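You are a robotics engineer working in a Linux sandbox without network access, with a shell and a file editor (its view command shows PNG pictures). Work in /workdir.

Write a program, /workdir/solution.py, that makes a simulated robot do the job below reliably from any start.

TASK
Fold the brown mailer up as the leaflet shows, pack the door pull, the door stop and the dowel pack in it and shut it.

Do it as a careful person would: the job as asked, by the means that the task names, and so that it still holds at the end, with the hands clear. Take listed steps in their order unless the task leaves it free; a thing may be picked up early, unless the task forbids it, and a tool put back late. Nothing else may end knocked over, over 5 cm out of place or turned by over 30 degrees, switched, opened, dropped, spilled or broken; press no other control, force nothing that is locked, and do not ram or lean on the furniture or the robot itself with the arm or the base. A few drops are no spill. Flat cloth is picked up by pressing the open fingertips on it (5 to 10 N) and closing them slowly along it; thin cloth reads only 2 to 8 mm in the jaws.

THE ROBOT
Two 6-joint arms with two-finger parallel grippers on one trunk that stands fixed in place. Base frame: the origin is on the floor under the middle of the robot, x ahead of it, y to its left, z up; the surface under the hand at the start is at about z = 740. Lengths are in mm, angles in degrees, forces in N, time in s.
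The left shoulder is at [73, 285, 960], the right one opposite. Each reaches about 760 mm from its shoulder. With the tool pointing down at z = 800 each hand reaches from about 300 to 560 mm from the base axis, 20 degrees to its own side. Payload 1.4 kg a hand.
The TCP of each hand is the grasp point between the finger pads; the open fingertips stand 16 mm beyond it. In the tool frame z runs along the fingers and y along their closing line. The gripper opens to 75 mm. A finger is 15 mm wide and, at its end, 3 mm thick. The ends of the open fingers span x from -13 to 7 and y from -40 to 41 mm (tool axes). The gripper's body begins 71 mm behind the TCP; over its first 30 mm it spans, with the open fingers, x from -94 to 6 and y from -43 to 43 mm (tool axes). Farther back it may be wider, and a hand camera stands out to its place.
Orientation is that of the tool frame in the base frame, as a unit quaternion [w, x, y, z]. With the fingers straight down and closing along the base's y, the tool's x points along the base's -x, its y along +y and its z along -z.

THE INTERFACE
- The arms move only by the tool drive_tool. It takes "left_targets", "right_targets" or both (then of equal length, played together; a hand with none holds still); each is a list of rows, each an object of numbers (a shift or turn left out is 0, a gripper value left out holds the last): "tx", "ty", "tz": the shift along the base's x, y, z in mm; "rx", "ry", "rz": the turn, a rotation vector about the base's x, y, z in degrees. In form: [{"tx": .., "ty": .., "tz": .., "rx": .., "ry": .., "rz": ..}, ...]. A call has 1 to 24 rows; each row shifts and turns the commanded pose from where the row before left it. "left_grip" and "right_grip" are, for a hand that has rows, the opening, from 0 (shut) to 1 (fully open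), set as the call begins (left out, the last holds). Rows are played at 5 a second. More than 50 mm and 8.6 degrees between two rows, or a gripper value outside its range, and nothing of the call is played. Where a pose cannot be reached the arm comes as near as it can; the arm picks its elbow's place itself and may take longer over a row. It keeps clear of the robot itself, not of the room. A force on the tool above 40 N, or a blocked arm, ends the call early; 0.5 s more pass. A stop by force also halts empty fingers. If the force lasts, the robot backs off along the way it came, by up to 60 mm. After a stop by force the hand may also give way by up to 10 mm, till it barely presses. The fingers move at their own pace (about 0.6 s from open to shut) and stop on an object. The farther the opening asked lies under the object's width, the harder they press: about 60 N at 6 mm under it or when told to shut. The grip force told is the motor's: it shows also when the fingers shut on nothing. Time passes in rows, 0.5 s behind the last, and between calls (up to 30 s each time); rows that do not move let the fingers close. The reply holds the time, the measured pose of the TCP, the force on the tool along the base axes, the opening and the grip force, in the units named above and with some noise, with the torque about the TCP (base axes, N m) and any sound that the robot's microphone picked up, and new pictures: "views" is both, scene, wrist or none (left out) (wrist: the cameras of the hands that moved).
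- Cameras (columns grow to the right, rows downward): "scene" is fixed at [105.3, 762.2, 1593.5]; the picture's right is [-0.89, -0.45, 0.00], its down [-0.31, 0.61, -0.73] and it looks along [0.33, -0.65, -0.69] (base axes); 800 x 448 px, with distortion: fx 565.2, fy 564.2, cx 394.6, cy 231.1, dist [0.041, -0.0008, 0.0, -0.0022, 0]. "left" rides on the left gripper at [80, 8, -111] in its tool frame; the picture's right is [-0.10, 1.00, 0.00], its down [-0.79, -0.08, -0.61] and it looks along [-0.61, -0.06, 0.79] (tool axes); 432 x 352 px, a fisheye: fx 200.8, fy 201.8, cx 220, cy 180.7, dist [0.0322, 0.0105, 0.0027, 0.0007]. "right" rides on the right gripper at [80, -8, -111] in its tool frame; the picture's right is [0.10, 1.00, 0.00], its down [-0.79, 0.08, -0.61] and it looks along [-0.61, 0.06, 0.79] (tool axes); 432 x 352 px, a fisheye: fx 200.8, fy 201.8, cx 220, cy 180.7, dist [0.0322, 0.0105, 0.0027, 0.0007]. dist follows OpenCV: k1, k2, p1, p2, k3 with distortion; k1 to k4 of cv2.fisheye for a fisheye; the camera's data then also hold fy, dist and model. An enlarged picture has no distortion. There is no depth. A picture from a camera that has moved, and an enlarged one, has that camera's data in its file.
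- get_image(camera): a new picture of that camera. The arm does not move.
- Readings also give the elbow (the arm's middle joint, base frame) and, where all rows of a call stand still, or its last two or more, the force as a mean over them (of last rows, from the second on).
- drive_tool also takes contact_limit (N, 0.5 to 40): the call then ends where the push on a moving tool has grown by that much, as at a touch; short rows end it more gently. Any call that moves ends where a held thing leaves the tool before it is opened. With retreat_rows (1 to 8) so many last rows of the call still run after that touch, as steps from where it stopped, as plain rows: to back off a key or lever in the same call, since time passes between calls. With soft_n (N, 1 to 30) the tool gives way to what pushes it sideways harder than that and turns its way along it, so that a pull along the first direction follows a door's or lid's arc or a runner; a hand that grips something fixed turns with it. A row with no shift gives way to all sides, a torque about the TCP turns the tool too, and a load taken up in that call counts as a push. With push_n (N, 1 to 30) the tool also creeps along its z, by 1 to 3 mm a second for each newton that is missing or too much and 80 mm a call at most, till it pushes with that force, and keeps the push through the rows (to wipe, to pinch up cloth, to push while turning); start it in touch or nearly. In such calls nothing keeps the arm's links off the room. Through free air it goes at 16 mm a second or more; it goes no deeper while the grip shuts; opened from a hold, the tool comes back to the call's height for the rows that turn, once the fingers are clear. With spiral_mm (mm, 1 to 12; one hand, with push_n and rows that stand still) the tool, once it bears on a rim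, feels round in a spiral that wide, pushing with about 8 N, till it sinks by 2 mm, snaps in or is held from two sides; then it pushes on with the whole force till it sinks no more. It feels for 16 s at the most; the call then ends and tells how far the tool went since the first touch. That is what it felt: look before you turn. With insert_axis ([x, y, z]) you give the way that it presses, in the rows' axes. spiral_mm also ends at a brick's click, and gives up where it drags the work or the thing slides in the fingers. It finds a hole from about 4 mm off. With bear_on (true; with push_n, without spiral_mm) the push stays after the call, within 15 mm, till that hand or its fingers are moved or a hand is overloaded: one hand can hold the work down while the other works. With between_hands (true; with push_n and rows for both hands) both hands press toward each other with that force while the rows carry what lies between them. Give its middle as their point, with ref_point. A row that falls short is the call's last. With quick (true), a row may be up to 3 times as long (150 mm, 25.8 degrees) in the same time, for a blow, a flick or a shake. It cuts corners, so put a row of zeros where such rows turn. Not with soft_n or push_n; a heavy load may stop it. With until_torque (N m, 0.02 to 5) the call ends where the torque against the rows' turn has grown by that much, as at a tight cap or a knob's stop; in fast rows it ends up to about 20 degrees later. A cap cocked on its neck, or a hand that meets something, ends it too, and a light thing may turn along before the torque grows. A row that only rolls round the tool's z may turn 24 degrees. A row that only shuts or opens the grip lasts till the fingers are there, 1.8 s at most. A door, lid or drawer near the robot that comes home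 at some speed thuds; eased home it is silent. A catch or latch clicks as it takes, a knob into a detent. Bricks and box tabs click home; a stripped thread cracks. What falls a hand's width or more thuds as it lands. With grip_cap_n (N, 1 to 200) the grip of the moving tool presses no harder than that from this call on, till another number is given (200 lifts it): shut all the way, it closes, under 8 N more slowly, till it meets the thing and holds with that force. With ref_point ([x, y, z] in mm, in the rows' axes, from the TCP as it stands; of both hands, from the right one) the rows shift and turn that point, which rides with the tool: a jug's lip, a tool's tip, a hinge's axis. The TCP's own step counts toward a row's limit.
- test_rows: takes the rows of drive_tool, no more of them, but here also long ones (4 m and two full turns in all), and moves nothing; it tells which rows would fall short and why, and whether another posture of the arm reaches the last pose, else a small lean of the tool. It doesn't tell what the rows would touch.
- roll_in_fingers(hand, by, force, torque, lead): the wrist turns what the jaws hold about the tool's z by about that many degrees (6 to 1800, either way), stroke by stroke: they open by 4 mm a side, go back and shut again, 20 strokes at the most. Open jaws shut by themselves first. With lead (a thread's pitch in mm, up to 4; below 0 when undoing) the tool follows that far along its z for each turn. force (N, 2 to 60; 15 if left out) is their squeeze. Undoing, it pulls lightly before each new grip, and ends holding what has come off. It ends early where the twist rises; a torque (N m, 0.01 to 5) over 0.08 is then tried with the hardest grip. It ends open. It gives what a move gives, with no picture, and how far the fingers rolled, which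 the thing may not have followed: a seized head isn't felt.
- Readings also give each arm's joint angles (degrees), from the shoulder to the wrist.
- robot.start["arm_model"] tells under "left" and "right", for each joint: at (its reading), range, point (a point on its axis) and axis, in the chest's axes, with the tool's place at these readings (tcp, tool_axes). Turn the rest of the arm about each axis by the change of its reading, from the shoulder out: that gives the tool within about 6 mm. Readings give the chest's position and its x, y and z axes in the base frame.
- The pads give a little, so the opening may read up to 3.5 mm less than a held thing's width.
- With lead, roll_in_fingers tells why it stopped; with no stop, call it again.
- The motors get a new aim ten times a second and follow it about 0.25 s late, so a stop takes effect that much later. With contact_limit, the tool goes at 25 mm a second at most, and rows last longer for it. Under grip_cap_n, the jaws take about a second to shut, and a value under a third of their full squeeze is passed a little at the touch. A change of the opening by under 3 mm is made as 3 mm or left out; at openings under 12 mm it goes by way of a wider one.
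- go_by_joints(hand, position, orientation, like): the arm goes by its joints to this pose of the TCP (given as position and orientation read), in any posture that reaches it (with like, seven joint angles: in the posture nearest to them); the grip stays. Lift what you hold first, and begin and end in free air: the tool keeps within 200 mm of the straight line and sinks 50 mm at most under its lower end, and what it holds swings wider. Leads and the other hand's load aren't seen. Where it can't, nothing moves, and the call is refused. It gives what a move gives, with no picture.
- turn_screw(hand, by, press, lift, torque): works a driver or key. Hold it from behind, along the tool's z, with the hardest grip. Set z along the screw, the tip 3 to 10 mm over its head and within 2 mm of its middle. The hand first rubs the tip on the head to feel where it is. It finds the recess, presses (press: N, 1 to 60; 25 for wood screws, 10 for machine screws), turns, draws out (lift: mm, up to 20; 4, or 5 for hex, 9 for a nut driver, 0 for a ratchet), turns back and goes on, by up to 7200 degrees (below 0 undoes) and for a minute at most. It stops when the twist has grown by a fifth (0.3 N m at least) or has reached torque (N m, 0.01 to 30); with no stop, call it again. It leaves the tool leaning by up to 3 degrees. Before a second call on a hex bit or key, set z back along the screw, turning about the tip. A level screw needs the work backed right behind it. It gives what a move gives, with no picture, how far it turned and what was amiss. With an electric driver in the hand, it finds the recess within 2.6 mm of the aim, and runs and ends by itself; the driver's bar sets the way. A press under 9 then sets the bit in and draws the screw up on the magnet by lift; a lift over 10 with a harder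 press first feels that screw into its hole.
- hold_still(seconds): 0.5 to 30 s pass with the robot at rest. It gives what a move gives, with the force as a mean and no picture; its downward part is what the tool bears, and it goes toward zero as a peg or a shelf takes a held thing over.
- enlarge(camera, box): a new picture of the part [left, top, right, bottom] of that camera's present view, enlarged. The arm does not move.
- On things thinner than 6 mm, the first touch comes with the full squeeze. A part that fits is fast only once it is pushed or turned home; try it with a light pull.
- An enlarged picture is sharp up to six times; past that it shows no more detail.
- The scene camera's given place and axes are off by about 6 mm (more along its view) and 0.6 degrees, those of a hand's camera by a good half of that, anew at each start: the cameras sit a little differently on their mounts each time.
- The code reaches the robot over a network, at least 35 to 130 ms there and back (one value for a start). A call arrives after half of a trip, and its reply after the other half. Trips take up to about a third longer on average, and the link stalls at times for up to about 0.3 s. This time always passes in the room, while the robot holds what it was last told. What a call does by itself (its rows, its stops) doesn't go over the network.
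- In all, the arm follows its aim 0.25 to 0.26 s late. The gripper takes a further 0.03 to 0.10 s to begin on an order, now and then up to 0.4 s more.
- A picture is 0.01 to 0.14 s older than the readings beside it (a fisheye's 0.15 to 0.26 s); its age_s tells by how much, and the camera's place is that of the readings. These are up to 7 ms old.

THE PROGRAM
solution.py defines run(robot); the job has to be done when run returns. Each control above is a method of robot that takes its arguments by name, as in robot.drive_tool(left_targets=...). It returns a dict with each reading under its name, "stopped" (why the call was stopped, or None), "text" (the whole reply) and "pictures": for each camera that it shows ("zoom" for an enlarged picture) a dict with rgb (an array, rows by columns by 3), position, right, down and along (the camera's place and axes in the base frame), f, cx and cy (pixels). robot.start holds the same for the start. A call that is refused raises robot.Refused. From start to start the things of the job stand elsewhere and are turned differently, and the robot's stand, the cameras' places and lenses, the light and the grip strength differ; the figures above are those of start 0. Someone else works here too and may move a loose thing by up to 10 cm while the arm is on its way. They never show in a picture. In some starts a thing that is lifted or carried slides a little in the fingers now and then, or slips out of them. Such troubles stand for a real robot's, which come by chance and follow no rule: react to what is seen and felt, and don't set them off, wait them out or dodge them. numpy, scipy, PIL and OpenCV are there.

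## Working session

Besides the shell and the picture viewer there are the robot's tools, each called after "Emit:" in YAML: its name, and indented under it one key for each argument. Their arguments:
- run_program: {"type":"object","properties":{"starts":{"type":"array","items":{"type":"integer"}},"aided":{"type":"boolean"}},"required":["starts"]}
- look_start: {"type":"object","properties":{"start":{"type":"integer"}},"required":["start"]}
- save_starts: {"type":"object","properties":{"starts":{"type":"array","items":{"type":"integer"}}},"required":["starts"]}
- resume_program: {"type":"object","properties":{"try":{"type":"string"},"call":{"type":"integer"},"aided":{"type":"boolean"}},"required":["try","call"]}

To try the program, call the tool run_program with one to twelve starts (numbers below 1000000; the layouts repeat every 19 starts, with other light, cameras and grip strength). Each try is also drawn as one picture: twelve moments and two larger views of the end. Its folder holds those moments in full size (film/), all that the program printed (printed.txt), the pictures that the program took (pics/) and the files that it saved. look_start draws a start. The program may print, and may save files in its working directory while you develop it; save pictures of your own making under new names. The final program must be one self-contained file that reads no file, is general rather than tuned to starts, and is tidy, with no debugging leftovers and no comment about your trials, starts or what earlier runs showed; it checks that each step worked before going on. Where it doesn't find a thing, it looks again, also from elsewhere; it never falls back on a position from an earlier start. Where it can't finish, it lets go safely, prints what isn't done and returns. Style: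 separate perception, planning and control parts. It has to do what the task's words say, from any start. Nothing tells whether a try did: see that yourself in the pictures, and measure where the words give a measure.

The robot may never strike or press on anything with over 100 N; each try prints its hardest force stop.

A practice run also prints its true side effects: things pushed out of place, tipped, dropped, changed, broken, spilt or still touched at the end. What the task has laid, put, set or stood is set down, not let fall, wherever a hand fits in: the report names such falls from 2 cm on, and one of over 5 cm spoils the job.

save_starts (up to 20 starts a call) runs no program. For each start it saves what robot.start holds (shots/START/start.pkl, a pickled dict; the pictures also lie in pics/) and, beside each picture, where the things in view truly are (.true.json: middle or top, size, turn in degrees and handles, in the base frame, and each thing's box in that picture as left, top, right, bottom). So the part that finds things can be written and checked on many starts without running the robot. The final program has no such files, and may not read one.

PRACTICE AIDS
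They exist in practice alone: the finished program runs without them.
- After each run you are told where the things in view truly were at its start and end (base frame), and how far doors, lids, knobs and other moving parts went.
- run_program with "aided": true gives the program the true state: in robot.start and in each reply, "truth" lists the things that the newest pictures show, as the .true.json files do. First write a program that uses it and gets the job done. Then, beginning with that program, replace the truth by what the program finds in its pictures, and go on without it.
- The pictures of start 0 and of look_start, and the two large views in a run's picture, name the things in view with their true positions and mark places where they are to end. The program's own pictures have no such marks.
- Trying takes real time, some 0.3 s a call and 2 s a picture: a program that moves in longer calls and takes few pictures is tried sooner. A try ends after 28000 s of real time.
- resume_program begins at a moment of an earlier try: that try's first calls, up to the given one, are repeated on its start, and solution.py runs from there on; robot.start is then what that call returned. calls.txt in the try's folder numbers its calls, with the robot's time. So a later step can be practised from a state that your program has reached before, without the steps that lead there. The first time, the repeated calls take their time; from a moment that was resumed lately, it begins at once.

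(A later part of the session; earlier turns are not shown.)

```bash
cd /workdir && cat core.py motion.py
```

```text
import copy

import cv2
import numpy as np
from scipy.ndimage import gaussian_filter, map_coordinates
from scipy.optimize import least_squares
from scipy.spatial import cKDTree
from scipy.spatial.transform import Rotation, Slerp

TABLE = 740.0
UP = np.array([0.0, 0.0, 1.0])


def unit(v):
    v = np.asarray(v, float)
    return v / np.linalg.norm(v)


def cos(a):
    return np.cos(np.radians(a))


def sin(a):
    return np.sin(np.radians(a))


def heading(v):
    return np.degrees(np.arctan2(v[1], v[0]))


def wrap(a, period=360):
    return (a + period / 2) % period - period / 2


def turn(axis, angle):
    """Rotation matrix for an angle about a unit axis."""
    x, y, z = axis
    c, s = cos(angle), sin(angle)
    k = 1 - c
    return np.array([[c + x * x * k, x * y * k - z * s, x * z * k + y * s],
                     [y * x * k + z * s, c + y * y * k, y * z * k - x * s],
                     [z * x * k - y * s, z * y * k + x * s, c + z * z * k]])


def from_rotvec(v):
    return Rotation.from_rotvec(np.radians(v)).as_matrix()


def to_rotvec(rot):
    return np.degrees(Rotation.from_matrix(rot).as_rotvec())


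def from_quat(q):
    return Rotation.from_quat([q[1], q[2], q[3], q[0]]).as_matrix()


def axes(fingers, camera):
    """Tool orientation from the way the fingers point and the side on which the camera sits."""
    z = unit(fingers)
    x = unit(np.asarray(camera, float) - z * (np.asarray(camera, float) @ z))
    return np.column_stack([x, np.cross(z, x), z])


def slope(azimuth, dip):
    """Direction toward an azimuth and down by an angle."""
    return np.array([cos(azimuth) * cos(dip), sin(azimuth) * cos(dip), -sin(dip)])


def leaning(azimuth, tilt=0, roll=0):
    """Tool orientation with the fingers tilted from straight down toward an azimuth."""
    return turn(UP, azimuth) @ turn((0, 1, 0), -tilt) @ np.diag([-1.0, 1, -1]) @ turn(UP, roll)


class Chain:
    """Kinematics of one arm."""
    JOINTS = [0, 1, 3, 4, 5, 6]
    STRETCHED = np.array([[180], [180], [158], [180], [180], [180]])

    def __init__(self, model, chest=(0, 0, 960.0)):
        self.at = np.array(model['at'])[self.JOINTS]
        self.range = np.minimum(np.array(model['range'])[self.JOINTS], self.STRETCHED)
        self.points = np.array(model['point'])[self.JOINTS] + chest
        self.axes = np.array([unit(model['axis'][j]) for j in self.JOINTS])
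        self.tcp = np.array(model['tcp']) + chest
        self.rot = Rotation.from_matrix(np.array(model['tool_axes']).T).as_matrix()

    def corrected(self, errors):
        """This chain with offsets in its six joints and a tilt of its mount."""
        chain, tilt, foot = copy.copy(self), from_rotvec(errors[6:9]), self.points[0]
        chain.at = self.at - errors[:6]
        chain.points, chain.tcp = foot + (self.points - foot) @ tilt.T, foot + tilt @ (self.tcp - foot)
        chain.axes, chain.rot = self.axes @ tilt.T, tilt @ self.rot
        return chain

    def links(self, q):
        """TCP, tool axes, and a point and the direction of each joint axis."""
        rot, shift, points, directions = np.eye(3), np.zeros(3), [], []
        for point, axis, angle in zip(self.points, self.axes, q - self.at):
            points.append(rot @ point + shift)
            directions.append(rot @ axis)
            step = turn(axis, angle)
            shift = shift + rot @ (point - step @ point)
            rot = rot @ step
        return rot @ self.tcp + shift, rot @ self.rot, np.array(points), np.array(directions)

    def pose(self, q):
        return self.links(q)[:2]

    def solve(self, tcp, rot, q, steps=60):
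        """Joint angles for a pose, sought from q, and by how much they miss it."""
        low, high = self.range.T
        best, damping = None, 100.0
        for _ in range(steps):
            p, r, points, directions = self.links(q)
            error = np.r_[tcp - p, 200 * np.radians(to_rotvec(rot @ r.T))]
            miss = np.linalg.norm(error)
            if best is None or miss < best[1]:
                best = q, miss, error, np.c_[np.cross(directions, p - points), 200 * directions].T
                damping = max(100.0, damping / 3)
            else:
                damping *= 6
            q, miss, error, jac = best
            if miss < 0.05 or damping > 1e7:
                break
            push = jac.T @ error
            jac = jac * ~(((q <= low) & (push < 0)) | ((q >= high) & (push > 0)))
            step = np.degrees(jac.T @ np.linalg.solve(jac @ jac.T + damping * np.eye(6), error))
            q = np.clip(q + step * 25 / max(25, np.abs(step).max()), low, high)
        return best[:2]


def mailer_panels():
    """Outline, hinge and parent of each panel, in the plane of the flat blank: u across, v toward the lid."""
    panels = {}

    def add(name, parent, pivot, axis, outline):
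        panels[name] = dict(parent=parent, pivot=np.array([*pivot, 0.0]), axis=np.array([*axis, 0.0]),
                            outline=np.array(outline, float))

    def both(half):
        return half + [(-u, v) for u, v in half[::-1]]

    add('base', None, (0, 0), (1, 0), both([(108.3, -64), (108.3, 64)]))
    add('front', 'base', (0, -64), (-1, 0),
        both([(0.1, -126), (6, -127.5), (10, -132), (11, -136.5), (105.3, -136.5), (105.3, -64)]))
    add('back', 'base', (0, 64), (1, 0), both([(105.3, 64), (105.3, 137)]))
    add('lid', 'back', (0, 137), (1, 0), both([(97.3, 137), (97.3, 261.4)]))
    add('tuck', 'lid', (0, 261.4), (1, 0),
        both([(93, 261.4), (93, 306), (91.3, 314.4), (86.6, 321.6), (79.4, 326.3), (71, 328)]))
    flaps = [
        ('front ear', 'front', 105, [(105, -135), (140, -132.5), (165, -119.3), (165, -71), (161, -67.3), (105, -67.3)]),
        ('back ear', 'back', 105, [(105, 67.3), (161, 67.3), (165, 71), (165, 119.3), (140, 132.5), (105, 135)]),
        ('outer', 'base', 108.3, [(108.3, -65.2), (181.3, -65.2), (181.3, 65.2), (108.3, 65.2)]),
        ('top', 'outer', 181.3, [(181.3, -61.3), (188.1, -61.2), (188.1, 61.2), (181.3, 61.3)]),
        ('inner', 'top', 188.1, [(188.1, -61.2), (259.7, -58.2), (259.7, 58.2), (188.1, 61.2)]),
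        ('wing', 'lid', 97.1, [(97.1, 139), (107, 140), (118, 144), (129, 151), (141, 162), (152, 175.5),
                               (162, 191), (162, 231), (97.1, 254)])]
    for side, s in (('right', 1), ('left', -1)):
        for name, parent, u, outline in flaps:
            parent = parent if parent in panels else f'{side} {parent}'
            add(f'{side} {name}', parent, (s * u, 0), (0, -s), [(s * a, b) for a, b in outline][::s])
    return panels


PANELS = mailer_panels()
CARD = 3.0


def inside(outline, points):
    """Which points lie in a polygon."""
    x, y = points[..., 0, None], points[..., 1, None]
    a, b = outline, np.roll(outline, -1, 0)
    slope = (b[:, 0] - a[:, 0]) / (b[:, 1] - a[:, 1] + 1e-12)
    return (((a[:, 1] > y) != (b[:, 1] > y)) & (x < a[:, 0] + slope * (y - a[:, 1]))).sum(-1) % 2 == 1


def fill(outline, step):
    """Points that cover a polygon and its rim."""
    low, high = outline.min(0), outline.max(0)
    grid = np.stack(np.meshgrid(*[np.arange(a + step / 2, b, step) for a, b in zip(low, high)]), -1).reshape(-1, 2)
    rim = [np.linspace(a, b, 1 + int(np.linalg.norm(b - a) / step), endpoint=False)
           for a, b in zip(outline, np.roll(outline, -1, 0))]
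    points = np.vstack([grid[inside(outline, grid)], *rim])
    return np.c_[points, np.zeros(len(points))]


SURFACES = {name: fill(panel['outline'], 9) for name, panel in PANELS.items()}


class Mailer:
    """Where the mailer lies and how far each crease is folded."""

    def __init__(self, x, y, yaw, folds=None):
        self.x, self.y, self.yaw = x, y, yaw
        self.folds = dict(folds or {})
        self.rot = turn(UP, yaw)
        self.origin = np.array([x, y, TABLE])

    def point(self, local):
        return self.origin + np.asarray(local, float) @ self.rot.T

    def local(self, point):
        return (np.asarray(point, float) - self.origin) @ self.rot

    def folded(self, folds):
        return Mailer(self.x, self.y, self.yaw, {**self.folds, **folds})

    def frames(self):
        """Rotation and shift that take each panel's mid-plane from the flat blank into the room."""
        frames = {'base': (self.rot, self.origin + UP * CARD / 2)}
        for name, panel in PANELS.items():
            if panel['parent']:
                rot, shift = frames[panel['parent']]
                fold = turn(panel['axis'], self.folds.get(name, 0))
                frames[name] = rot @ fold, shift + rot @ (panel['pivot'] - fold @ panel['pivot'])
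        return frames

    def on(self, name, u, v, off=0.0):
        """Place of a point of the flat blank that rides with a panel, off its outer face, and the panel's axes."""
        rot, shift = self.frames()[name]
        return rot @ [u, v, -off] + shift, rot

    def cloud(self):
        return np.vstack([SURFACES[name] @ rot.T + shift for name, (rot, shift) in self.frames().items()])
from core import *

FINGERTIP = 16.0
JAW = 75.0
NO_FORCE = np.zeros(3)
SHELF = 162, 852
ESCAPES = (0, 0), (60, 0), (130, 0), (210, 0), (290, 0), (20, 70), (90, 90)


class Setback(Exception):
    """A step did not go as planned."""


def hand_spheres(gap):
    """Centres, in the tool frame, and radii of spheres that cover the gripper and its camera."""
    spheres = [(x, s * (gap / 2 + r / 2), FINGERTIP - h, r) for s in (1, -1)
               for h, back, r in ((4, -4, 4), (12, -10, 4), (22, -17, 5), (36, -30, 8), (52, -48, 11), (64, -70, 12))
               for x in np.linspace(back, 6.5 - r, 1 + int((6.5 - back) / (1.6 * r)))]
    wide = max(41, gap / 2 + 22) - 12
    spheres += [(x, y, -70, 14) for x in np.linspace(-82, -6, 5) for y in np.linspace(-wide, wide, 5)]
    spheres += [(-44, 0, z, 38) for z in (-100, -130, -160)] + [(x, 0, -128, 12) for x in (10, 30, 50)]
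    return np.array(spheres + [(88, 0, -120, 26)])


class Arm:
    """Turns wanted fingertip poses and forces into joint aims that allow for soft joints, friction and play."""
    STIFFNESS = np.array([80, 80, 80, 10, 10, 10.0])
    FRICTION = np.array([0.35, 1.25, 0.88, 0.7, 0.82, 0.52])
    PLAY = np.array([0.19, 0.06, 0.05, 0.08, 0.1, 0.0])

    def __init__(self, name, start):
        self.name = name
        self.side = 1 if name == 'left' else -1
        self.stated = self.chain = Chain(start['arm_model'][name])
        self.bias = np.array([0, 0, -0.25, 0, 0, 0])
        self.point = np.array([0, 0, FINGERTIP])
        self.grip = None
        self.adrift = False
        self.read(start)
        self.restart()

    def read(self, reply):
        rough = np.array(reply[self.name + '_joint angles'])[Chain.JOINTS]
        self.reading = self.stated.solve(np.array(reply[self.name + '_position']),
                                         from_quat(reply[self.name + '_orientation']), rough, steps=4)[0]
        self.gap = reply[self.name + '_finger_gap']
        self.load = np.array(reply[self.name + '_wrist_force'])

    def restart(self):
        """Plan on from where the arm stands."""
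        self.aim = self.wanted = self.farthest = self.reading
        self.sense, self.trim = np.zeros(6), np.zeros(6)
        self.force = NO_FORCE
        self.queue = []

    @property
    def q(self):
        """The joint angles, which trail their motors by the play."""
        return self.reading - self.PLAY * self.sense

    def pose(self, q=None):
        """Place of the working point, and the tool axes."""
        tcp, rot = self.chain.pose(self.q if q is None else q)
        return tcp + rot @ self.point, rot

    def planned(self):
        return self.pose(self.wanted)

    def solve(self, place, rot, q):
        return self.chain.solve(place - rot @ self.point, rot, q)

    def posture(self, place, rot):
        """Joint readings for a pose, wherever the arm stands now, and by how much they miss it."""
        azimuth = heading(place - self.chain.points[0])
        best = None
        for roll in (0, -80, 80):
            found = self.solve(place, rot, np.array([azimuth, 50, 60, 40, 90, roll]))
            best = found if best is None or found[1] < best[1] else best
            if best[1] < 0.1:
                break
        return best

    def step(self, q, force):
        moved = q - self.farthest
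        self.sense = np.where((moved * self.sense <= 0) & (np.abs(moved) > 0.15), np.sign(moved), self.sense)
        self.farthest = np.where(moved * self.sense > 0, q, self.farthest)
        self.wanted, self.force = q, force
        self.send(self.FRICTION * self.sense)

    def send(self, lead, counter=NO_FORCE, at=NO_FORCE):
        tcp, rot, points, directions = self.chain.links(self.wanted)
        torque = (np.cross(directions, tcp + rot @ self.point - points) @ self.force
                  + np.cross(directions, at - points) @ counter) / 1000
        aim = self.wanted + self.bias + self.trim + lead + self.PLAY * self.sense + np.degrees(torque / self.STIFFNESS)
        self.queue.append(np.clip(aim, self.chain.range[:, 0] + 0.3, self.chain.range[:, 1] - 0.3))

    def brace(self, counter=NO_FORCE, at=NO_FORCE):
        """Queue a row in which the arm stands firm in its friction and answers a force at some point."""
        self.send(0, counter, at)

    def line(self, place=None, rot=None, force=None, speed=120, spin=35, rows=1):
        """Queue a straight move of the working point, ending with this force on what it touches."""
        p0, r0 = self.planned()
        f0 = self.force
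        shift = np.zeros(3) if place is None else place - p0
        swing = np.zeros(3) if rot is None else to_rotvec(rot @ r0.T)
        force = f0 if force is None else np.asarray(force, float)
        rows = int(max(rows, np.ceil(5 * max(np.linalg.norm(shift) / speed, np.linalg.norm(swing) / spin) - 0.02)))
        for f in np.arange(1, rows + 1) / rows:
            q, miss = self.solve(p0 + f * shift, from_rotvec(f * swing) @ r0, self.wanted)
            if miss > 2: say('   IK miss', self.name, round(miss, 1), p0 + f * shift, q)
            if miss > 15:
                raise Setback(f'the {self.name} arm cannot reach there')
            self.step(q, f0 + f * (force - f0))

    def spheres(self, q):
        """Centres and radii of spheres that cover the arm from the elbow on."""
        tcp, rot, points, directions = self.chain.links(q)
        hand = hand_spheres(self.gap if self.grip is None else max(self.gap, self.grip * JAW))
        links = np.r_[np.linspace(points[2], points[3], 9), [points[4], points[4] - 42 * directions[4]]]
        return np.r_[tcp + hand[:, :3] @ rot.T, links], np.r_[hand[:, 3], np.full(len(links), 38)]

    def room(self, q, things, beside=None, beyond=0):
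        """Least distance of the arm, from so far behind the fingertips on, to things, table, shelf and the other arm."""
        points, sizes = self.spheres(q)
        counted = np.linalg.norm(points - self.pose(q)[0], axis=1) >= beyond
        points, sizes = points[counted], sizes[counted]
        gaps = [things.query(points)[0], points[:, 2] - TABLE,
                np.hypot(np.maximum(points[:, 0] - SHELF[0], 0), np.maximum(points[:, 2] - SHELF[1], 0))]
        if beside is not None:
            gaps.append((np.linalg.norm(points[:, None] - beside[0], axis=-1) - beside[1]).min(1) - 20)
        return (np.min(gaps, 0) - sizes).min()

    def margin(self, q):
        """Degrees left to the nearest joint limit."""
        return np.abs(q[:, None] - self.chain.range).min()

    def route(self, stations):
        """Postures, a row apart, of an eased move by the joints through some postures."""
        stations = np.array([self.wanted, *stations])
        poses = [self.pose(q) for q in stations]
        rows = [0.01 + max(np.abs(qb - qa).max() / 6, np.linalg.norm(b[0] - a[0]) / 32,
                           np.linalg.norm(to_rotvec(b[1] @ a[1].T)) / 6)
                for qa, qb, a, b in zip(stations, stations[1:], poses, poses[1:])]
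        marks, count = np.r_[0, np.cumsum(rows)], 3 + int(sum(rows))
        at = marks[-1] * (1 - cos(180 * np.arange(1, count + 1) / count)) / 2
        return np.stack([np.interp(at, marks, joint) for joint in stations.T], 1)

    def correct(self):
        """Queue a nudge that takes out what is left of the error at the end of a free move."""
        error = self.wanted - self.q
        sense = np.where(np.abs(error) > 0.1, np.sign(error), self.sense)
        nudge = np.where(np.abs(error) > 0.1, error + 0.8 * (self.FRICTION + self.PLAY) * (sense - self.sense), 0)
        self.queue.append(self.aim + nudge)
        self.sense, self.farthest = sense, self.wanted

    def stiffen(self):
        """Lean against whatever load has pushed the arm off its plan."""
        self.trim = np.clip(self.trim + 0.8 * (self.wanted - self.q), -9, 9)

    def relax(self, rows=3):
        """Queue rows in which the arm stops pressing and leaning."""
        force, trim = self.force, self.trim
        for f in np.linspace(1, 0, rows + 1)[1:]:
            self.trim = f * trim
            self.step(self.wanted, f * force)

    def use(self, finger=None, gap=None):
        """Work with the middle of the fingertips, or with the one fingertip that lies toward a direction."""
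        across = 0 if finger is None else np.sign(self.planned()[1][:, 1] @ finger) * (self.gap if gap is None else gap) / 2
        self.point = np.array([0, across, FINGERTIP])

    def open(self, gap):
        self.grip = float(np.clip(gap / JAW, 0, 1))


def rest_pose(arm):
    """Where an arm waits: high, on its own side and out of the other's way."""
    return np.array([250, 470 * arm.side, 960.0]), leaning(35 * arm.side)


class Rig:
    """Plays the queued moves of both arms."""

    def __init__(self, robot):
        self.robot = robot
        self.left, self.right = Arm('left', robot.start), Arm('right', robot.start)
        self.arms = self.left, self.right

    def other(self, arm):
        return self.left if arm is self.right else self.right

    def note(self, reply):
        for arm in self.arms:
            arm.read(reply)
        return reply

    def go(self, still=0, **options):
        arms = [arm for arm in self.arms if arm.queue or arm.grip is not None]
        if not arms:
            return None
        count = max(1, max(len(arm.queue) for arm in arms)) + still
        rows = {arm: [] for arm in arms}
        for i in range(count):
            steps = {}
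            for arm in arms:
                p0, r0 = arm.stated.pose(arm.aim)
                arm.aim = arm.queue[i] if i < len(arm.queue) else arm.aim
                p1, r1 = arm.stated.pose(arm.aim)
                steps[arm] = np.r_[p1 - p0, to_rotvec(r1 @ r0.T)]
            parts = 1 + int(max(max(np.linalg.norm(s[:3]) / 49, np.linalg.norm(s[3:]) / 8.5) for s in steps.values()))
            for arm in arms:
                rows[arm] += [dict(zip(('tx', 'ty', 'tz', 'rx', 'ry', 'rz'), (steps[arm] / parts).tolist()))] * parts
        options.update({arm.name + '_grip': arm.grip for arm in arms if arm.grip is not None})
        for arm in arms:
            arm.queue, arm.grip = [], None
        for i in range(0, len(rows[arms[0]]), 24):
            reply = self.note(self.robot.drive_tool(**{a.name + '_targets': rows[a][i:i + 24] for a in arms}, **options))
            if reply['stopped'] or 'short' in reply['text']:
                say('   STOP', reply['stopped'], [l for l in reply['text'].split(chr(10)) if 'short' in l or 'stop' in l])
                for arm in arms:
                    arm.restart()
                    arm.adrift = True
                raise Setback('a move was cut short')
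        return reply

    def anchor(self, arm):
        """In free air, tell the robot anew where the arm is to be, since a stop leaves that uncertain."""
        tcp, rot = arm.stated.pose(arm.aim)
        x, y, z, w = Rotation.from_matrix(rot).as_quat()
        self.note(self.robot.go_by_joints(hand=arm.name, position=tcp.tolist(), orientation=[w, x, y, z],
                                          like=np.insert(arm.aim, 2, 0).tolist()))
        arm.adrift = False

    def obstacles(self):
        return np.zeros((1, 3))

    def travel(self, arm, place, rot):
        """Queue a move through free air, by the first of some ways that keeps clear of everything."""
        goal, miss = arm.posture(place, rot)
        if miss > 15:
            say('   IK miss travel', arm.name, round(miss, 1), place, goal)
            raise Setback(f'the {arm.name} arm cannot reach there')
        things, other = cKDTree(self.obstacles()), self.other(arm)
        beside, start = other.spheres(other.wanted), arm.planned()[0]

        def room(q):
            return arm.room(q, things, beside)

        def raised(q, height, back):
            p, r = arm.pose(q)
            return arm.solve(p + height * UP - back * r[:, 2], r, q)[0]

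        ends = room(arm.wanted), room(goal)
        home = arm.posture(*rest_pose(arm))[0]
        outs, ins = ([raised(q, *escape) for escape in ESCAPES] for q in (arm.wanted, goal))
        ways = [[]] + [[a, *via, b] for via in ([], [home], [raised(home, 130, 0)]) for a in outs for b in ins]
        least, best = 14, None
        for way in sorted(ways, key=lambda way: np.abs(np.diff([arm.wanted, *way, goal], axis=0)).max(1).sum()):
            route, lack = arm.route([*way, goal]), 0
            for q in route[np.argsort(np.arange(len(route)) % 4, kind='stable')]:
                here = arm.pose(q)[0]
                need = min(30, ends[0] + 0.2 * np.linalg.norm(here - start), ends[1] + 0.2 * np.linalg.norm(here - place))
                lack = max(lack, (need - room(q)) * 20 / max(need, 12))
                if lack >= least:
                    break
            else:
                least, best = lack, route
            if least < 3:
                break
        if least >= 3 or min(ends) < 3: say('   TRAVEL', arm.name, 'lack', float(least), 'ends', *ends)
        if best is None:
            raise Setback(f'the {arm.name} arm finds no free way')
        arm.trim = np.zeros(6)
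        for q in best:
            arm.step(q, NO_FORCE)

    def settle(self, arm, tolerance=1.5):
        """Play what is queued and bring the arm onto its planned place."""
        self.go(still=2)
        for _ in range(3):
            if np.linalg.norm(arm.pose()[0] - arm.planned()[0]) > tolerance:
                arm.correct()
                self.go(still=2)
```

```bash
cd /workdir && cat sight.py base.py steps.py devx.py z2.py
```

```text
from motion import *


class View:
    """A picture with the camera that took it."""

    def __init__(self, picture, place=None, rot=None, hidden=None):
        self.picture = picture
        self.rgb = picture['rgb']
        self.place = np.array(picture['position'], float) if place is None else place
        self.rot = np.column_stack([picture[k] for k in ('right', 'down', 'along')]) if rot is None else rot
        self.hidden = np.zeros(self.rgb.shape[:2], bool) if hidden is None else hidden

    def moved(self, change):
        """The same picture as seen by a camera shifted and turned a little."""
        return View(self.picture, self.place + change[:3], from_rotvec(change[3:]) @ self.rot, self.hidden)

    def project(self, points):
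        """Pixels of points in the room; those that the lens cannot see land far outside the picture."""
        lens = self.picture
        x, y, z = np.moveaxis((points - self.place) @ self.rot, -1, 0)
        if lens.get('model') == 'fisheye':
            r = np.hypot(x, y) + 1e-9
            angle = np.arctan2(r, z)
            gain = angle * np.polyval([*lens['dist'][::-1], 1], angle ** 2) / r
            a, b, seen = x * gain, y * gain, angle < 1.4
        else:
            a, b = x / np.maximum(z, 1), y / np.maximum(z, 1)
            r2 = a * a + b * b
            k1, k2, p1, p2, k3 = lens.get('dist', np.zeros(5))
            gain = np.polyval([k3, k2, k1, 1], r2)
            a, b = (a * gain + 2 * p1 * a * b + p2 * (r2 + 2 * a * a),
                    b * gain + 2 * p2 * a * b + p1 * (r2 + 2 * b * b))
            seen = (z > 1) & (r2 < 1.5)
        pixels = np.stack([lens['cx'] + lens['f'] * a, lens['cy'] + lens.get('fy', lens['f']) * b], -1)
        return np.where(seen[..., None], pixels, -1000.0)

    def shows(self, pixels):
        """Which pixels lie in the picture and are not covered."""
        return map_coordinates((~self.hidden).astype(np.uint8), [pixels[..., 1], pixels[..., 0]], order=0) > 0

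    def sample(self, image, pixels):
        return map_coordinates(image, [pixels[..., 1], pixels[..., 0]], order=1)

    def yellowness(self):
        """High on card and pale wood, low on the table, the floor and the robot, in light and in shade."""
        r, g, b = np.log(gaussian_filter(self.rgb.astype(np.float32), (0.8, 0.8, 0)) + 12).transpose(2, 0, 1)
        return g - b - 0.25 * (r - g)


def gripper_solids(gap):
    """Point sets in the tool frame whose hulls hold the fingers and the gripper's body."""
    profile = [(0, -6, 2.5), (20, -20, 6), (40, -38, 13), (55, -58, 18), (68, -90, 22), (74, -94, 24)]
    solids = [[(x, s * y, FINGERTIP - h) for h, back, thick in (lower, upper)
               for x in np.linspace(back, 6.5, 5) for y in (gap / 2, gap / 2 + thick)]
              for s in (1, -1) for lower, upper in zip(profile, profile[1:])]
    wide = max(48, gap / 2 + 24)
    for half, ends in ((wide, (-57, -74)), (45, (-60, -100))):
        solids.append([(x, y, z) for x in (-94, -40, 6.5) for y in np.linspace(-half, half, 7) for z in ends])
    solids.append([(-44 + 32 * cos(a), 32 * sin(a), z) for a in range(0, 360, 30) for z in (-100, -150, -200)])
    return [np.array(solid, float) for solid in solids]


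class HandCamera:
    """The camera on one hand, with what has been learnt about its mount."""

    def __init__(self, arm, start):
        self.arm = arm
        view = View(start['pictures'][arm.name])
        tcp, rot = arm.stated.pose(arm.reading)
        self.nominal = (view.place - tcp) @ rot, rot.T @ view.rot
        self.mount = np.zeros(6)

    def pose(self, tcp, rot, mount):
        return tcp + rot @ (self.nominal[0] + mount[:3]), rot @ from_rotvec(mount[3:]) @ self.nominal[1]

    def view(self, picture):
        """The picture with the camera's true place; the joint readings follow from the place that it states."""
        arm, stated = self.arm, View(picture)
        rot = stated.rot @ self.nominal[1].T
        arm.reading = arm.stated.solve(stated.place - rot @ self.nominal[0], rot, arm.reading, steps=6)[0]
        tcp, rot = arm.chain.pose(arm.q)
        view = View(picture, *self.pose(tcp, rot, self.mount))
        hidden = np.zeros(view.hidden.shape, np.uint8)
        for solid in gripper_solids(self.arm.gap):
            pixels = view.project(tcp + solid @ rot.T)
            cv2.fillConvexPoly(hidden, cv2.convexHull(pixels[pixels[:, 0] > -999].astype(np.int32)), 1)
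        rows, columns = np.indices(hidden.shape)
        hidden[np.hypot(columns - picture['cx'], rows - picture['cy']) > 1.12 * picture['f']] = 1
        view.hidden = cv2.dilate(hidden, np.ones((13, 13), np.uint8)) > 0
        return view


def table_grid(x_range, y_range, step, height=TABLE):
    x, y = np.meshgrid(np.arange(*x_range, step), np.arange(*y_range, step), indexing='ij')
    return np.stack([x, y, np.full(x.shape, height)], -1).astype(float)


def flat_outline():
    """Points round the rim of the flat blank, with their outward normals."""
    points, normals = [], []
    for panel in PANELS.values():
        for a, b in zip(panel['outline'], np.roll(panel['outline'], -1, 0)):
            count = round(np.linalg.norm(b - a) / 6)
            for f in (np.arange(count) + 0.5) / max(count, 1):
                point, normal = a + f * (b - a), unit([b[1] - a[1], a[0] - b[0]])
                beyond = point + np.outer([1, 5], normal)
                if not any(inside(other['outline'], beyond).any() for other in PANELS.values()):
                    points.append([*point, CARD])
                    normals.append([*normal, 0])
    return np.array(points), np.array(normals)


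FLAT_OUTLINE = flat_outline()


def search_blank(view, near=None):
    """Rough pose of the flat blank: the best match of its outline to the card colour on the table."""
    step, half = 8, 46
    grid = table_grid((200 - half * step, 620 + half * step), (-350 - half * step, 350 + half * step), step)
    pixels = view.project(grid)
    seen, colour = view.shows(pixels), view.sample(view.yellowness(), pixels)
    low, high = np.percentile(colour[seen], [40, 96])
    card = (np.clip(2 * (colour - (low + high) / 2) / (high - low + 1e-3), -0.7, 0.7) * seen).astype(np.float32)
    best = None
    for yaw in range(-180, 180, 5) if near is None else near.yaw + np.arange(-16, 17, 4):
        shape = np.zeros((2 * half + 1, 2 * half + 1), np.uint8)
        for panel in PANELS.values():
            corners = panel['outline'] @ turn(UP, yaw)[:2, :2].T / step + half
            cv2.fillPoly(shape, [np.round(corners[:, ::-1]).astype(np.int32)], 1)
        template = 1.5 * shape - 0.5 * cv2.dilate(shape, np.ones((9, 9), np.uint8))
        score = cv2.matchTemplate(card, template.astype(np.float32), cv2.TM_CCORR)
        if near is not None:
            score[np.linalg.norm(grid[half:-half, half:-half] - near.origin, axis=-1) > 130] = -1e9
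        i, j = np.unravel_index(score.argmax(), score.shape)
        if best is None or score[i, j] > best[0]:
            best = score[i, j], Mailer(*grid[i + half, j + half, :2], yaw)
    return best[1]


def register(view, blank, reaches=(22, 14, 8, 5, 3, 3)):
    """Correct a view's camera pose by the rim of the flat blank; also gives how many rim points fit."""
    image = gaussian_filter(view.rgb.astype(np.float32) @ np.float32([0.3, 0.9, -0.6]), 0.7)
    points, outward = blank.point(FLAT_OUTLINE[0]), FLAT_OUTLINE[1] @ blank.rot.T
    fitting = 0
    for reach in reaches:
        pixels = view.project(points)
        along = view.project(points + np.cross(UP, outward)) - pixels
        normal = along[:, ::-1] * [1, -1] / (np.linalg.norm(along, axis=1)[:, None] + 1e-9)
        normal *= np.sign(((view.project(points + outward) - pixels) * normal).sum(1))[:, None]
        offsets = np.arange(-reach - 1.5, reach + 1.6, 0.5)
        across = pixels[:, None] + offsets[:, None] * normal[:, None]
        profile, seen = view.sample(image, across), view.shows(across)
        found, strength = peaks((profile[:, :-2] - profile[:, 2:]) * seen[:, :-2] * seen[:, 2:])
        good = (strength > 4) & view.shows(pixels)
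        if good.sum() < 40:
            return view, 0
        target = pixels + (offsets[1] + 0.5 * found)[:, None] * normal
        for _ in range(4):
            def misfit(change):
                return ((view.moved(change).project(points[good]) - target[good]) * normal[good]).sum(1)
            change, residual = robust_step(misfit, np.array([20, 20, 20, 6, 6, 6.0]))
            view = view.moved(change)
        fitting = int((np.abs(residual) < 0.8).sum())
    return view, fitting


def sight_blank(view, blank):
    """The view with its camera placed where it must be if the flat blank lies at this pose."""
    rough = search_blank(view, blank)
    view = View(view.picture, blank.point(rough.local(view.place)), blank.rot @ rough.rot.T @ view.rot, view.hidden)
    return register(view, blank)


def peaks(curves):
    """Place, to a fraction of a step, and height of the top of each row."""
    rows, top = np.arange(len(curves)), curves[:, 1:-1].argmax(1) + 1
    a, b, c = curves[rows, top - 1], curves[rows, top], curves[rows, top + 1]
    return top + np.clip(0.5 * (a - c) / np.minimum(a - 2 * b + c, -1e-6), -1, 1), b


def robust_step(misfit, spread):
    """One Gauss-Newton step that gives little weight to outliers; spread is how far each unknown may go."""
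    residual = misfit(np.zeros(len(spread)))
    jac = np.stack([(misfit(0.01 * e) - residual) / 0.01 for e in np.eye(len(spread))], 1)
    scale = max(0.4, 1.5 * np.median(np.abs(residual)))
    weight = 1 / (1 + (residual / scale) ** 2) ** 2 / scale ** 2
    normal = jac.T @ (weight[:, None] * jac) + np.diag(1 / spread ** 2)
    return -np.linalg.solve(normal, jac.T @ (weight * residual)), residual


def calibrate(sightings, blank):
    """Fit the joint offsets and camera mounts to views registered on the blank; gives the blank's pose and the misfit.

    A sighting is (hand camera, joint readings, registered view)."""
    cameras = list(dict.fromkeys(camera for camera, _, _ in sightings))
    prior = np.r_[0.01, 0.01, 0.01, np.tile(np.r_[[0.25] * 6, [1.4] * 3, [0.25] * 3, [1.4] * 3], len(cameras))]

    def unpack(x):
        return Mailer(blank.x + x[0], blank.y + x[1], blank.yaw + x[2]), dict(zip(cameras, x[3:].reshape(-1, 15)))

    def misfit(x):
        moved, unknowns = unpack(x)
        chains = {camera: camera.arm.stated.corrected(unknowns[camera]) for camera in cameras}
        errors = []
        for camera, q, view in sightings:
            place, rot = camera.pose(*chains[camera].pose(q), unknowns[camera][9:])
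            errors += [moved.local(place) - blank.local(view.place),
                       4 * to_rotvec(moved.rot.T @ rot @ view.rot.T @ blank.rot)]
        return np.r_[np.concatenate(errors), prior * x]

    rough = least_squares(misfit, np.zeros(len(prior)), max_nfev=5)
    fit = least_squares(misfit, rough.x, loss='soft_l1', f_scale=2.5, max_nfev=8)
    moved, unknowns = unpack(fit.x)
    for camera in cameras:
        camera.arm.chain, camera.mount = camera.arm.stated.corrected(unknowns[camera]), unknowns[camera][9:]
    return moved, np.sqrt(np.mean(fit.fun[:6 * len(sightings)] ** 2))
from sight import *


def viewpoints(arm, camera, target, count):
    """Varied hand poses from which the camera faces the target."""
    spread = np.random.default_rng(1)
    poses = []
    for _ in range(600):
        azimuth = heading(target - arm.chain.points[0])
        rot = from_rotvec([*spread.uniform(-32, 32, 2), 0]) @ leaning(azimuth, 8, spread.uniform(-95, 95))
        gaze = rot @ unit([-0.35, 0, 1])
        place = target + [*spread.uniform(-40, 40, 2), 0] - gaze * spread.uniform(240, 380)
        place = place - rot @ (camera.nominal[0] - arm.point)
        if not (290 < place[0] < 490 and -70 < place[1] * arm.side < 300 and place[2] > TABLE + 100):
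            continue
        q, miss = arm.posture(place, rot)
        if miss < 0.5 and np.abs(q[:, None] - arm.chain.range).min() > 8:
            poses.append((q[5], place, rot))
        if len(poses) == count:
            break
    return [pose[1:] for pose in sorted(poses, key=lambda pose: pose[0])]


class Bench(Rig):
    """The robot with its cameras, and what it knows of the mailer."""

    def __init__(self, robot):
        super().__init__(robot)
        self.cameras = {arm: HandCamera(arm, robot.start) for arm in self.arms}
        self.box = None

    def obstacles(self):
        return np.zeros((1, 3)) if self.box is None else self.box.cloud()

    def shoot(self, arm):
        self.reply = self.robot.get_image(camera=arm.name)
        return self.cameras[arm].view(self.reply['pictures'][arm.name])

    def rest(self, *arms):
        for arm in arms:
            arm.use()
            self.travel(arm, *rest_pose(arm))
        self.go()

    def calibrate(self):
        found = []
        for arm in self.arms:
            view = self.cameras[arm].view(self.robot.start['pictures'][arm.name])
            blank = search_blank(view)
            found.append((register(view, blank)[1], blank))
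        blank = max(found, key=lambda item: item[0])[1]
        self.rest(*self.arms)
        sightings = []
        for arm in self.arms:
            camera, lags = self.cameras[arm], []
            target = 0.5 * blank.point([0, 50, 0]) + 0.5 * np.array([400, 90 * arm.side, TABLE])
            for pose in viewpoints(arm, camera, target, 10):
                self.travel(arm, *pose)
                self.go(still=2)
                view, fitting = sight_blank(self.shoot(arm), blank)
                lags.append(arm.wanted - arm.q)
                if fitting > 100:
                    sightings.append((camera, arm.q, view))
            arm.bias = arm.bias + 0.7 * np.mean(lags, 0)
            self.rest(arm)
        self.box, misfit = calibrate(sightings, blank)
        say('calibrated', len(sightings), round(misfit, 2), [self.box.x, self.box.y, self.box.yaw], *[np.r_[a.stated.at - a.chain.at, self.cameras[a].mount] for a in self.arms])

    def find_flat(self, arm):
        view = self.shoot(arm)
        seen, fitting = sight_blank(view, self.box)
        rot = view.rot @ seen.rot.T
        place = view.place + rot @ (self.box.origin - seen.place)
        self.box = Mailer(place[0], place[1], heading(rot @ self.box.rot[:, 0]), self.box.folds)
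        say('flat', fitting, place, self.box.yaw)

    def drag(self, arm, handle, goal, closing):
        """Slide the mailer to a goal with both open fingertips pressed on a spot of it."""
        box = self.box
        spin = wrap(goal.yaw - box.yaw)
        start = box.point(handle)
        rot = leaning(closing - spin / 2)
        arm.use()
        arm.open(JAW)
        self.travel(arm, start + 70 * UP, rot)
        self.go()
        arm.line(start + 10 * UP, speed=70)
        arm.line(start, speed=20)
        arm.line(force=-12 * UP, rows=3)
        self.go()
        self.show(arm)
        count = 1 + int(max(abs(spin) / 4, np.linalg.norm(goal.origin - box.origin) / 12))
        for f in np.arange(1, count + 1) / count:
            place = start + f * (goal.point(handle) - start)
            arm.line(place, turn(UP, f * spin) @ rot, force=-12 * UP + 6.5 * unit(goal.point(handle) - start + 1e-3))
        self.go()
        self.show(arm)
        arm.line(force=NO_FORCE, rows=3)
        arm.line(goal.point(handle) + 150 * UP)
        self.go(still=1)
        self.box = goal
from base import *
U, V = np.array([1.0, 0, 0]), np.array([0, 1.0, 0])


def hand(azimuth, dip, roll=0):
    return leaning(azimuth, 90 - dip, roll)


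def blend(keys, at):
    """Tool axes between keys of (parameter, tool axes)."""
    rotations = Rotation.from_matrix([key[1] for key in keys])
    return Slerp([key[0] for key in keys], rotations)(np.clip(at, keys[0][0], keys[-1][0])).as_matrix()


class Folder(Bench):
    def pinch(self, arm, spot, outward, camera, peak, skew=0, shut=0.86):
        box = self.box

        def tool(a):
            return box.rot @ axes((outward * sin(a) - UP * cos(a)) * cos(skew) - camera * sin(skew), camera)
        place = box.point(spot)
        arm.use()
        arm.open(JAW)
        self.travel(arm, place + box.rot @ outward * JAW / 2 + 70 * UP, tool(-5))
        self.go()
        arm.use(-box.rot @ outward, JAW)
        arm.line(place + 12 * UP, speed=70)
        self.settle(arm)
        self.show(arm, 'over')
        arm.line(place, speed=20)
        arm.line(force=-22 * UP, rows=4)
        self.go(still=1)
        self.show(arm, 'pressed')
        arm.open(shut * JAW)
        self.go(still=5, grip_cap_n=14)
        self.show(arm, 'closed')
        arm.use(-box.rot @ outward)
        arm.line(place, tool(peak), spin=20)
        self.go(still=1)
        self.show(arm, 'tilted')
        self.look(arm.name)
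        arm.open(JAW)
        self.go(still=2)
        arm.line(force=NO_FORCE, rows=3)
        arm.line(place + 30 * UP)
        arm.line(place + 110 * UP, tool(10), spin=45)
        self.go(still=1)

    def hold(self, arm, spot, rot, gap=0, force=18, height=50):
        place = self.box.point(spot)
        arm.use()
        arm.open(gap)
        self.travel(arm, place + height * UP, self.box.rot @ rot)
        arm.line(place + 12 * UP, speed=70)
        arm.line(place, speed=20)
        arm.line(force=-force * UP, rows=4)
        self.go()

    def let_go(self, arm, height=130):
        arm.line(force=NO_FORCE, rows=3)
        arm.line(arm.planned()[0] + height * UP)
        self.go()

    def sweep(self, arm, name, path, hands, start, end, pressing=True, holder=None):
        """Queue a push that turns a panel."""
        for angle in np.linspace(start, end, 1 + int(abs(end - start) / (5 if pressing else 8)))[1:]:
            place, rot, force = self.pushing(name, path, hands, angle)
            arm.line(place, rot, force * (1 if pressing else 0.3))
            while holder and len(holder.queue) < len(arm.queue):
                holder.brace(-arm.force, place)

    def pushing(self, name, path, hands, angle):
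        """Path rows are (angle, u, v, offset, force, give of the parent panel)."""
        path = np.array(path, float)
        u, v, off, force, give = (np.interp(angle, path[:, 0], column) for column in path.T[1:])
        parent = PANELS[name]['parent']
        place, panel = self.box.folded({name: angle, parent: self.box.folds.get(parent, 0) + give}).on(name, u, v, off)
        return place, self.box.rot @ blend(hands, angle), force * panel[:, 2]
from base import *
np.set_printoptions(precision=1,suppress=True,linewidth=200)
def say(*a):
    with open('dbg.txt','a') as f: print(*[round(float(x),1) if isinstance(x,float) else np.array(x) if isinstance(x,list) and x and isinstance(x[0],float) else x for x in a],file=f)
def pname(n): return n.replace('brown mailer ','').replace(' wall top',' top').replace(' wall','').replace('lid wing','wing').replace('tuck flap','tuck')
def short(n): return n.replace('left ','L').replace('right ','R').replace('front ear','fe').replace('back ear','be')
class DevMix:
    def note(s,r):
        if 'left_position' in r: Rig.note(s,r)
        for l in r['text'].split('\n'):
            if 'sound' in l or 'click' in l or 'heard' in l: say('   SOUND',l)
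        return r
    def n(s): return s.robot.__dict__.get('n',0)
    def show(s,a,tag=''):
        p,R=a.pose();p0,R0=a.planned();say(f'[{s.n()}]',tag,a.name[0],'tip',s.box.local(p),'err',(p-p0)@s.box.rot,to_rotvec(R@R0.T)@s.box.rot,'F',a.load@s.box.rot,'gap',a.gap)
    def tie(s):
        t=[t for t in s.robot.start['truth'] if t['name']=='brown mailer'][0];s.T0=Mailer(*t['centre'][:2],t['yaw']),s.box
    def cal(s,p): return s.T0[1].point(s.T0[0].local(p))
    def truth(s,r,tag='',take=True):
        T=r.get('truth',[]);box=s.box;F={pname(t['name']):t['now'] for t in T if 'now' in t};txt=''
        for t in T:
            if t['name']=='brown mailer':
                p=s.cal(t['centre']);box=Mailer(p[0],p[1],t['yaw']+s.T0[1].yaw-s.T0[0].yaw,box.folds);txt=f"{p[0]:.0f} {p[1]:.0f} z{t['centre'][2]:.0f} yaw {box.yaw:.1f} tilt {t['tilt']}"
        say(f'[{s.n()}]',tag,'TRUTH',txt,' '.join(f"{short(k)}={v:.0f}" for k,v in sorted(F.items()) if abs(v)>.7))
        if take: s.box=box.folded(F)
    def expect(s,**k):s.box=s.box.folded(k)
    def look(s,c='scene',tag='',box=None,take=True):
        r=s.note(s.robot.get_image(camera=c) if box is None else s.robot.enlarge(camera=c,box=box));s.truth(r,tag,take);return r
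class Dev(DevMix,Folder):pass
SURVEY=(270,150,-25,-12),(400,150,-15,28),(390,400,15,28),(250,470,40,-5)
def run(robot):
    H=Dev(robot);L,R=H.arms
    H.calibrate();H.tie();say('survey',H.n());H.look('scene',take=False)
    import pickle;out=[]
    for a in H.arms:
        for x,y,az,tilt in SURVEY:
            H.travel(a,np.array([x,y*a.side,1020.]),leaning(az*a.side,tilt));H.go(still=2);v=H.shoot(a);out.append(('survey',a.name,v.picture,v.place,v.rot,v.hidden,H.reply.get('truth')))
        T={t['name']:t for o in out for t in o[-1] or []}
        for n in('door pull','door stop','dowel pack'):
            if n in T and T[n]['centre'][1]*a.side>0:
                o=H.cal(T[n]['centre'])
                for tilt in(0,15,30,45):
                    rot=leaning(heading(o-a.chain.points[0]),tilt);p=o-rot@unit([-.3,0,1])*230-rot@(H.cameras[a].nominal[0]-a.point);q,e=a.posture(p,rot)
                    if e<.5 and a.margin(q)>8 and p[0]<500:break
                try:H.travel(a,p,rot);H.go(still=2);v=H.shoot(a);out.append((n,a.name,v.picture,v.place,v.rot,v.hidden,H.reply.get('truth')))
                except Setback as e:say(e)
        H.rest(a)
    pickle.dump((out,[(b.x,b.y,b.yaw) for b in H.T0]),open('survey.pkl','wb'))
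```

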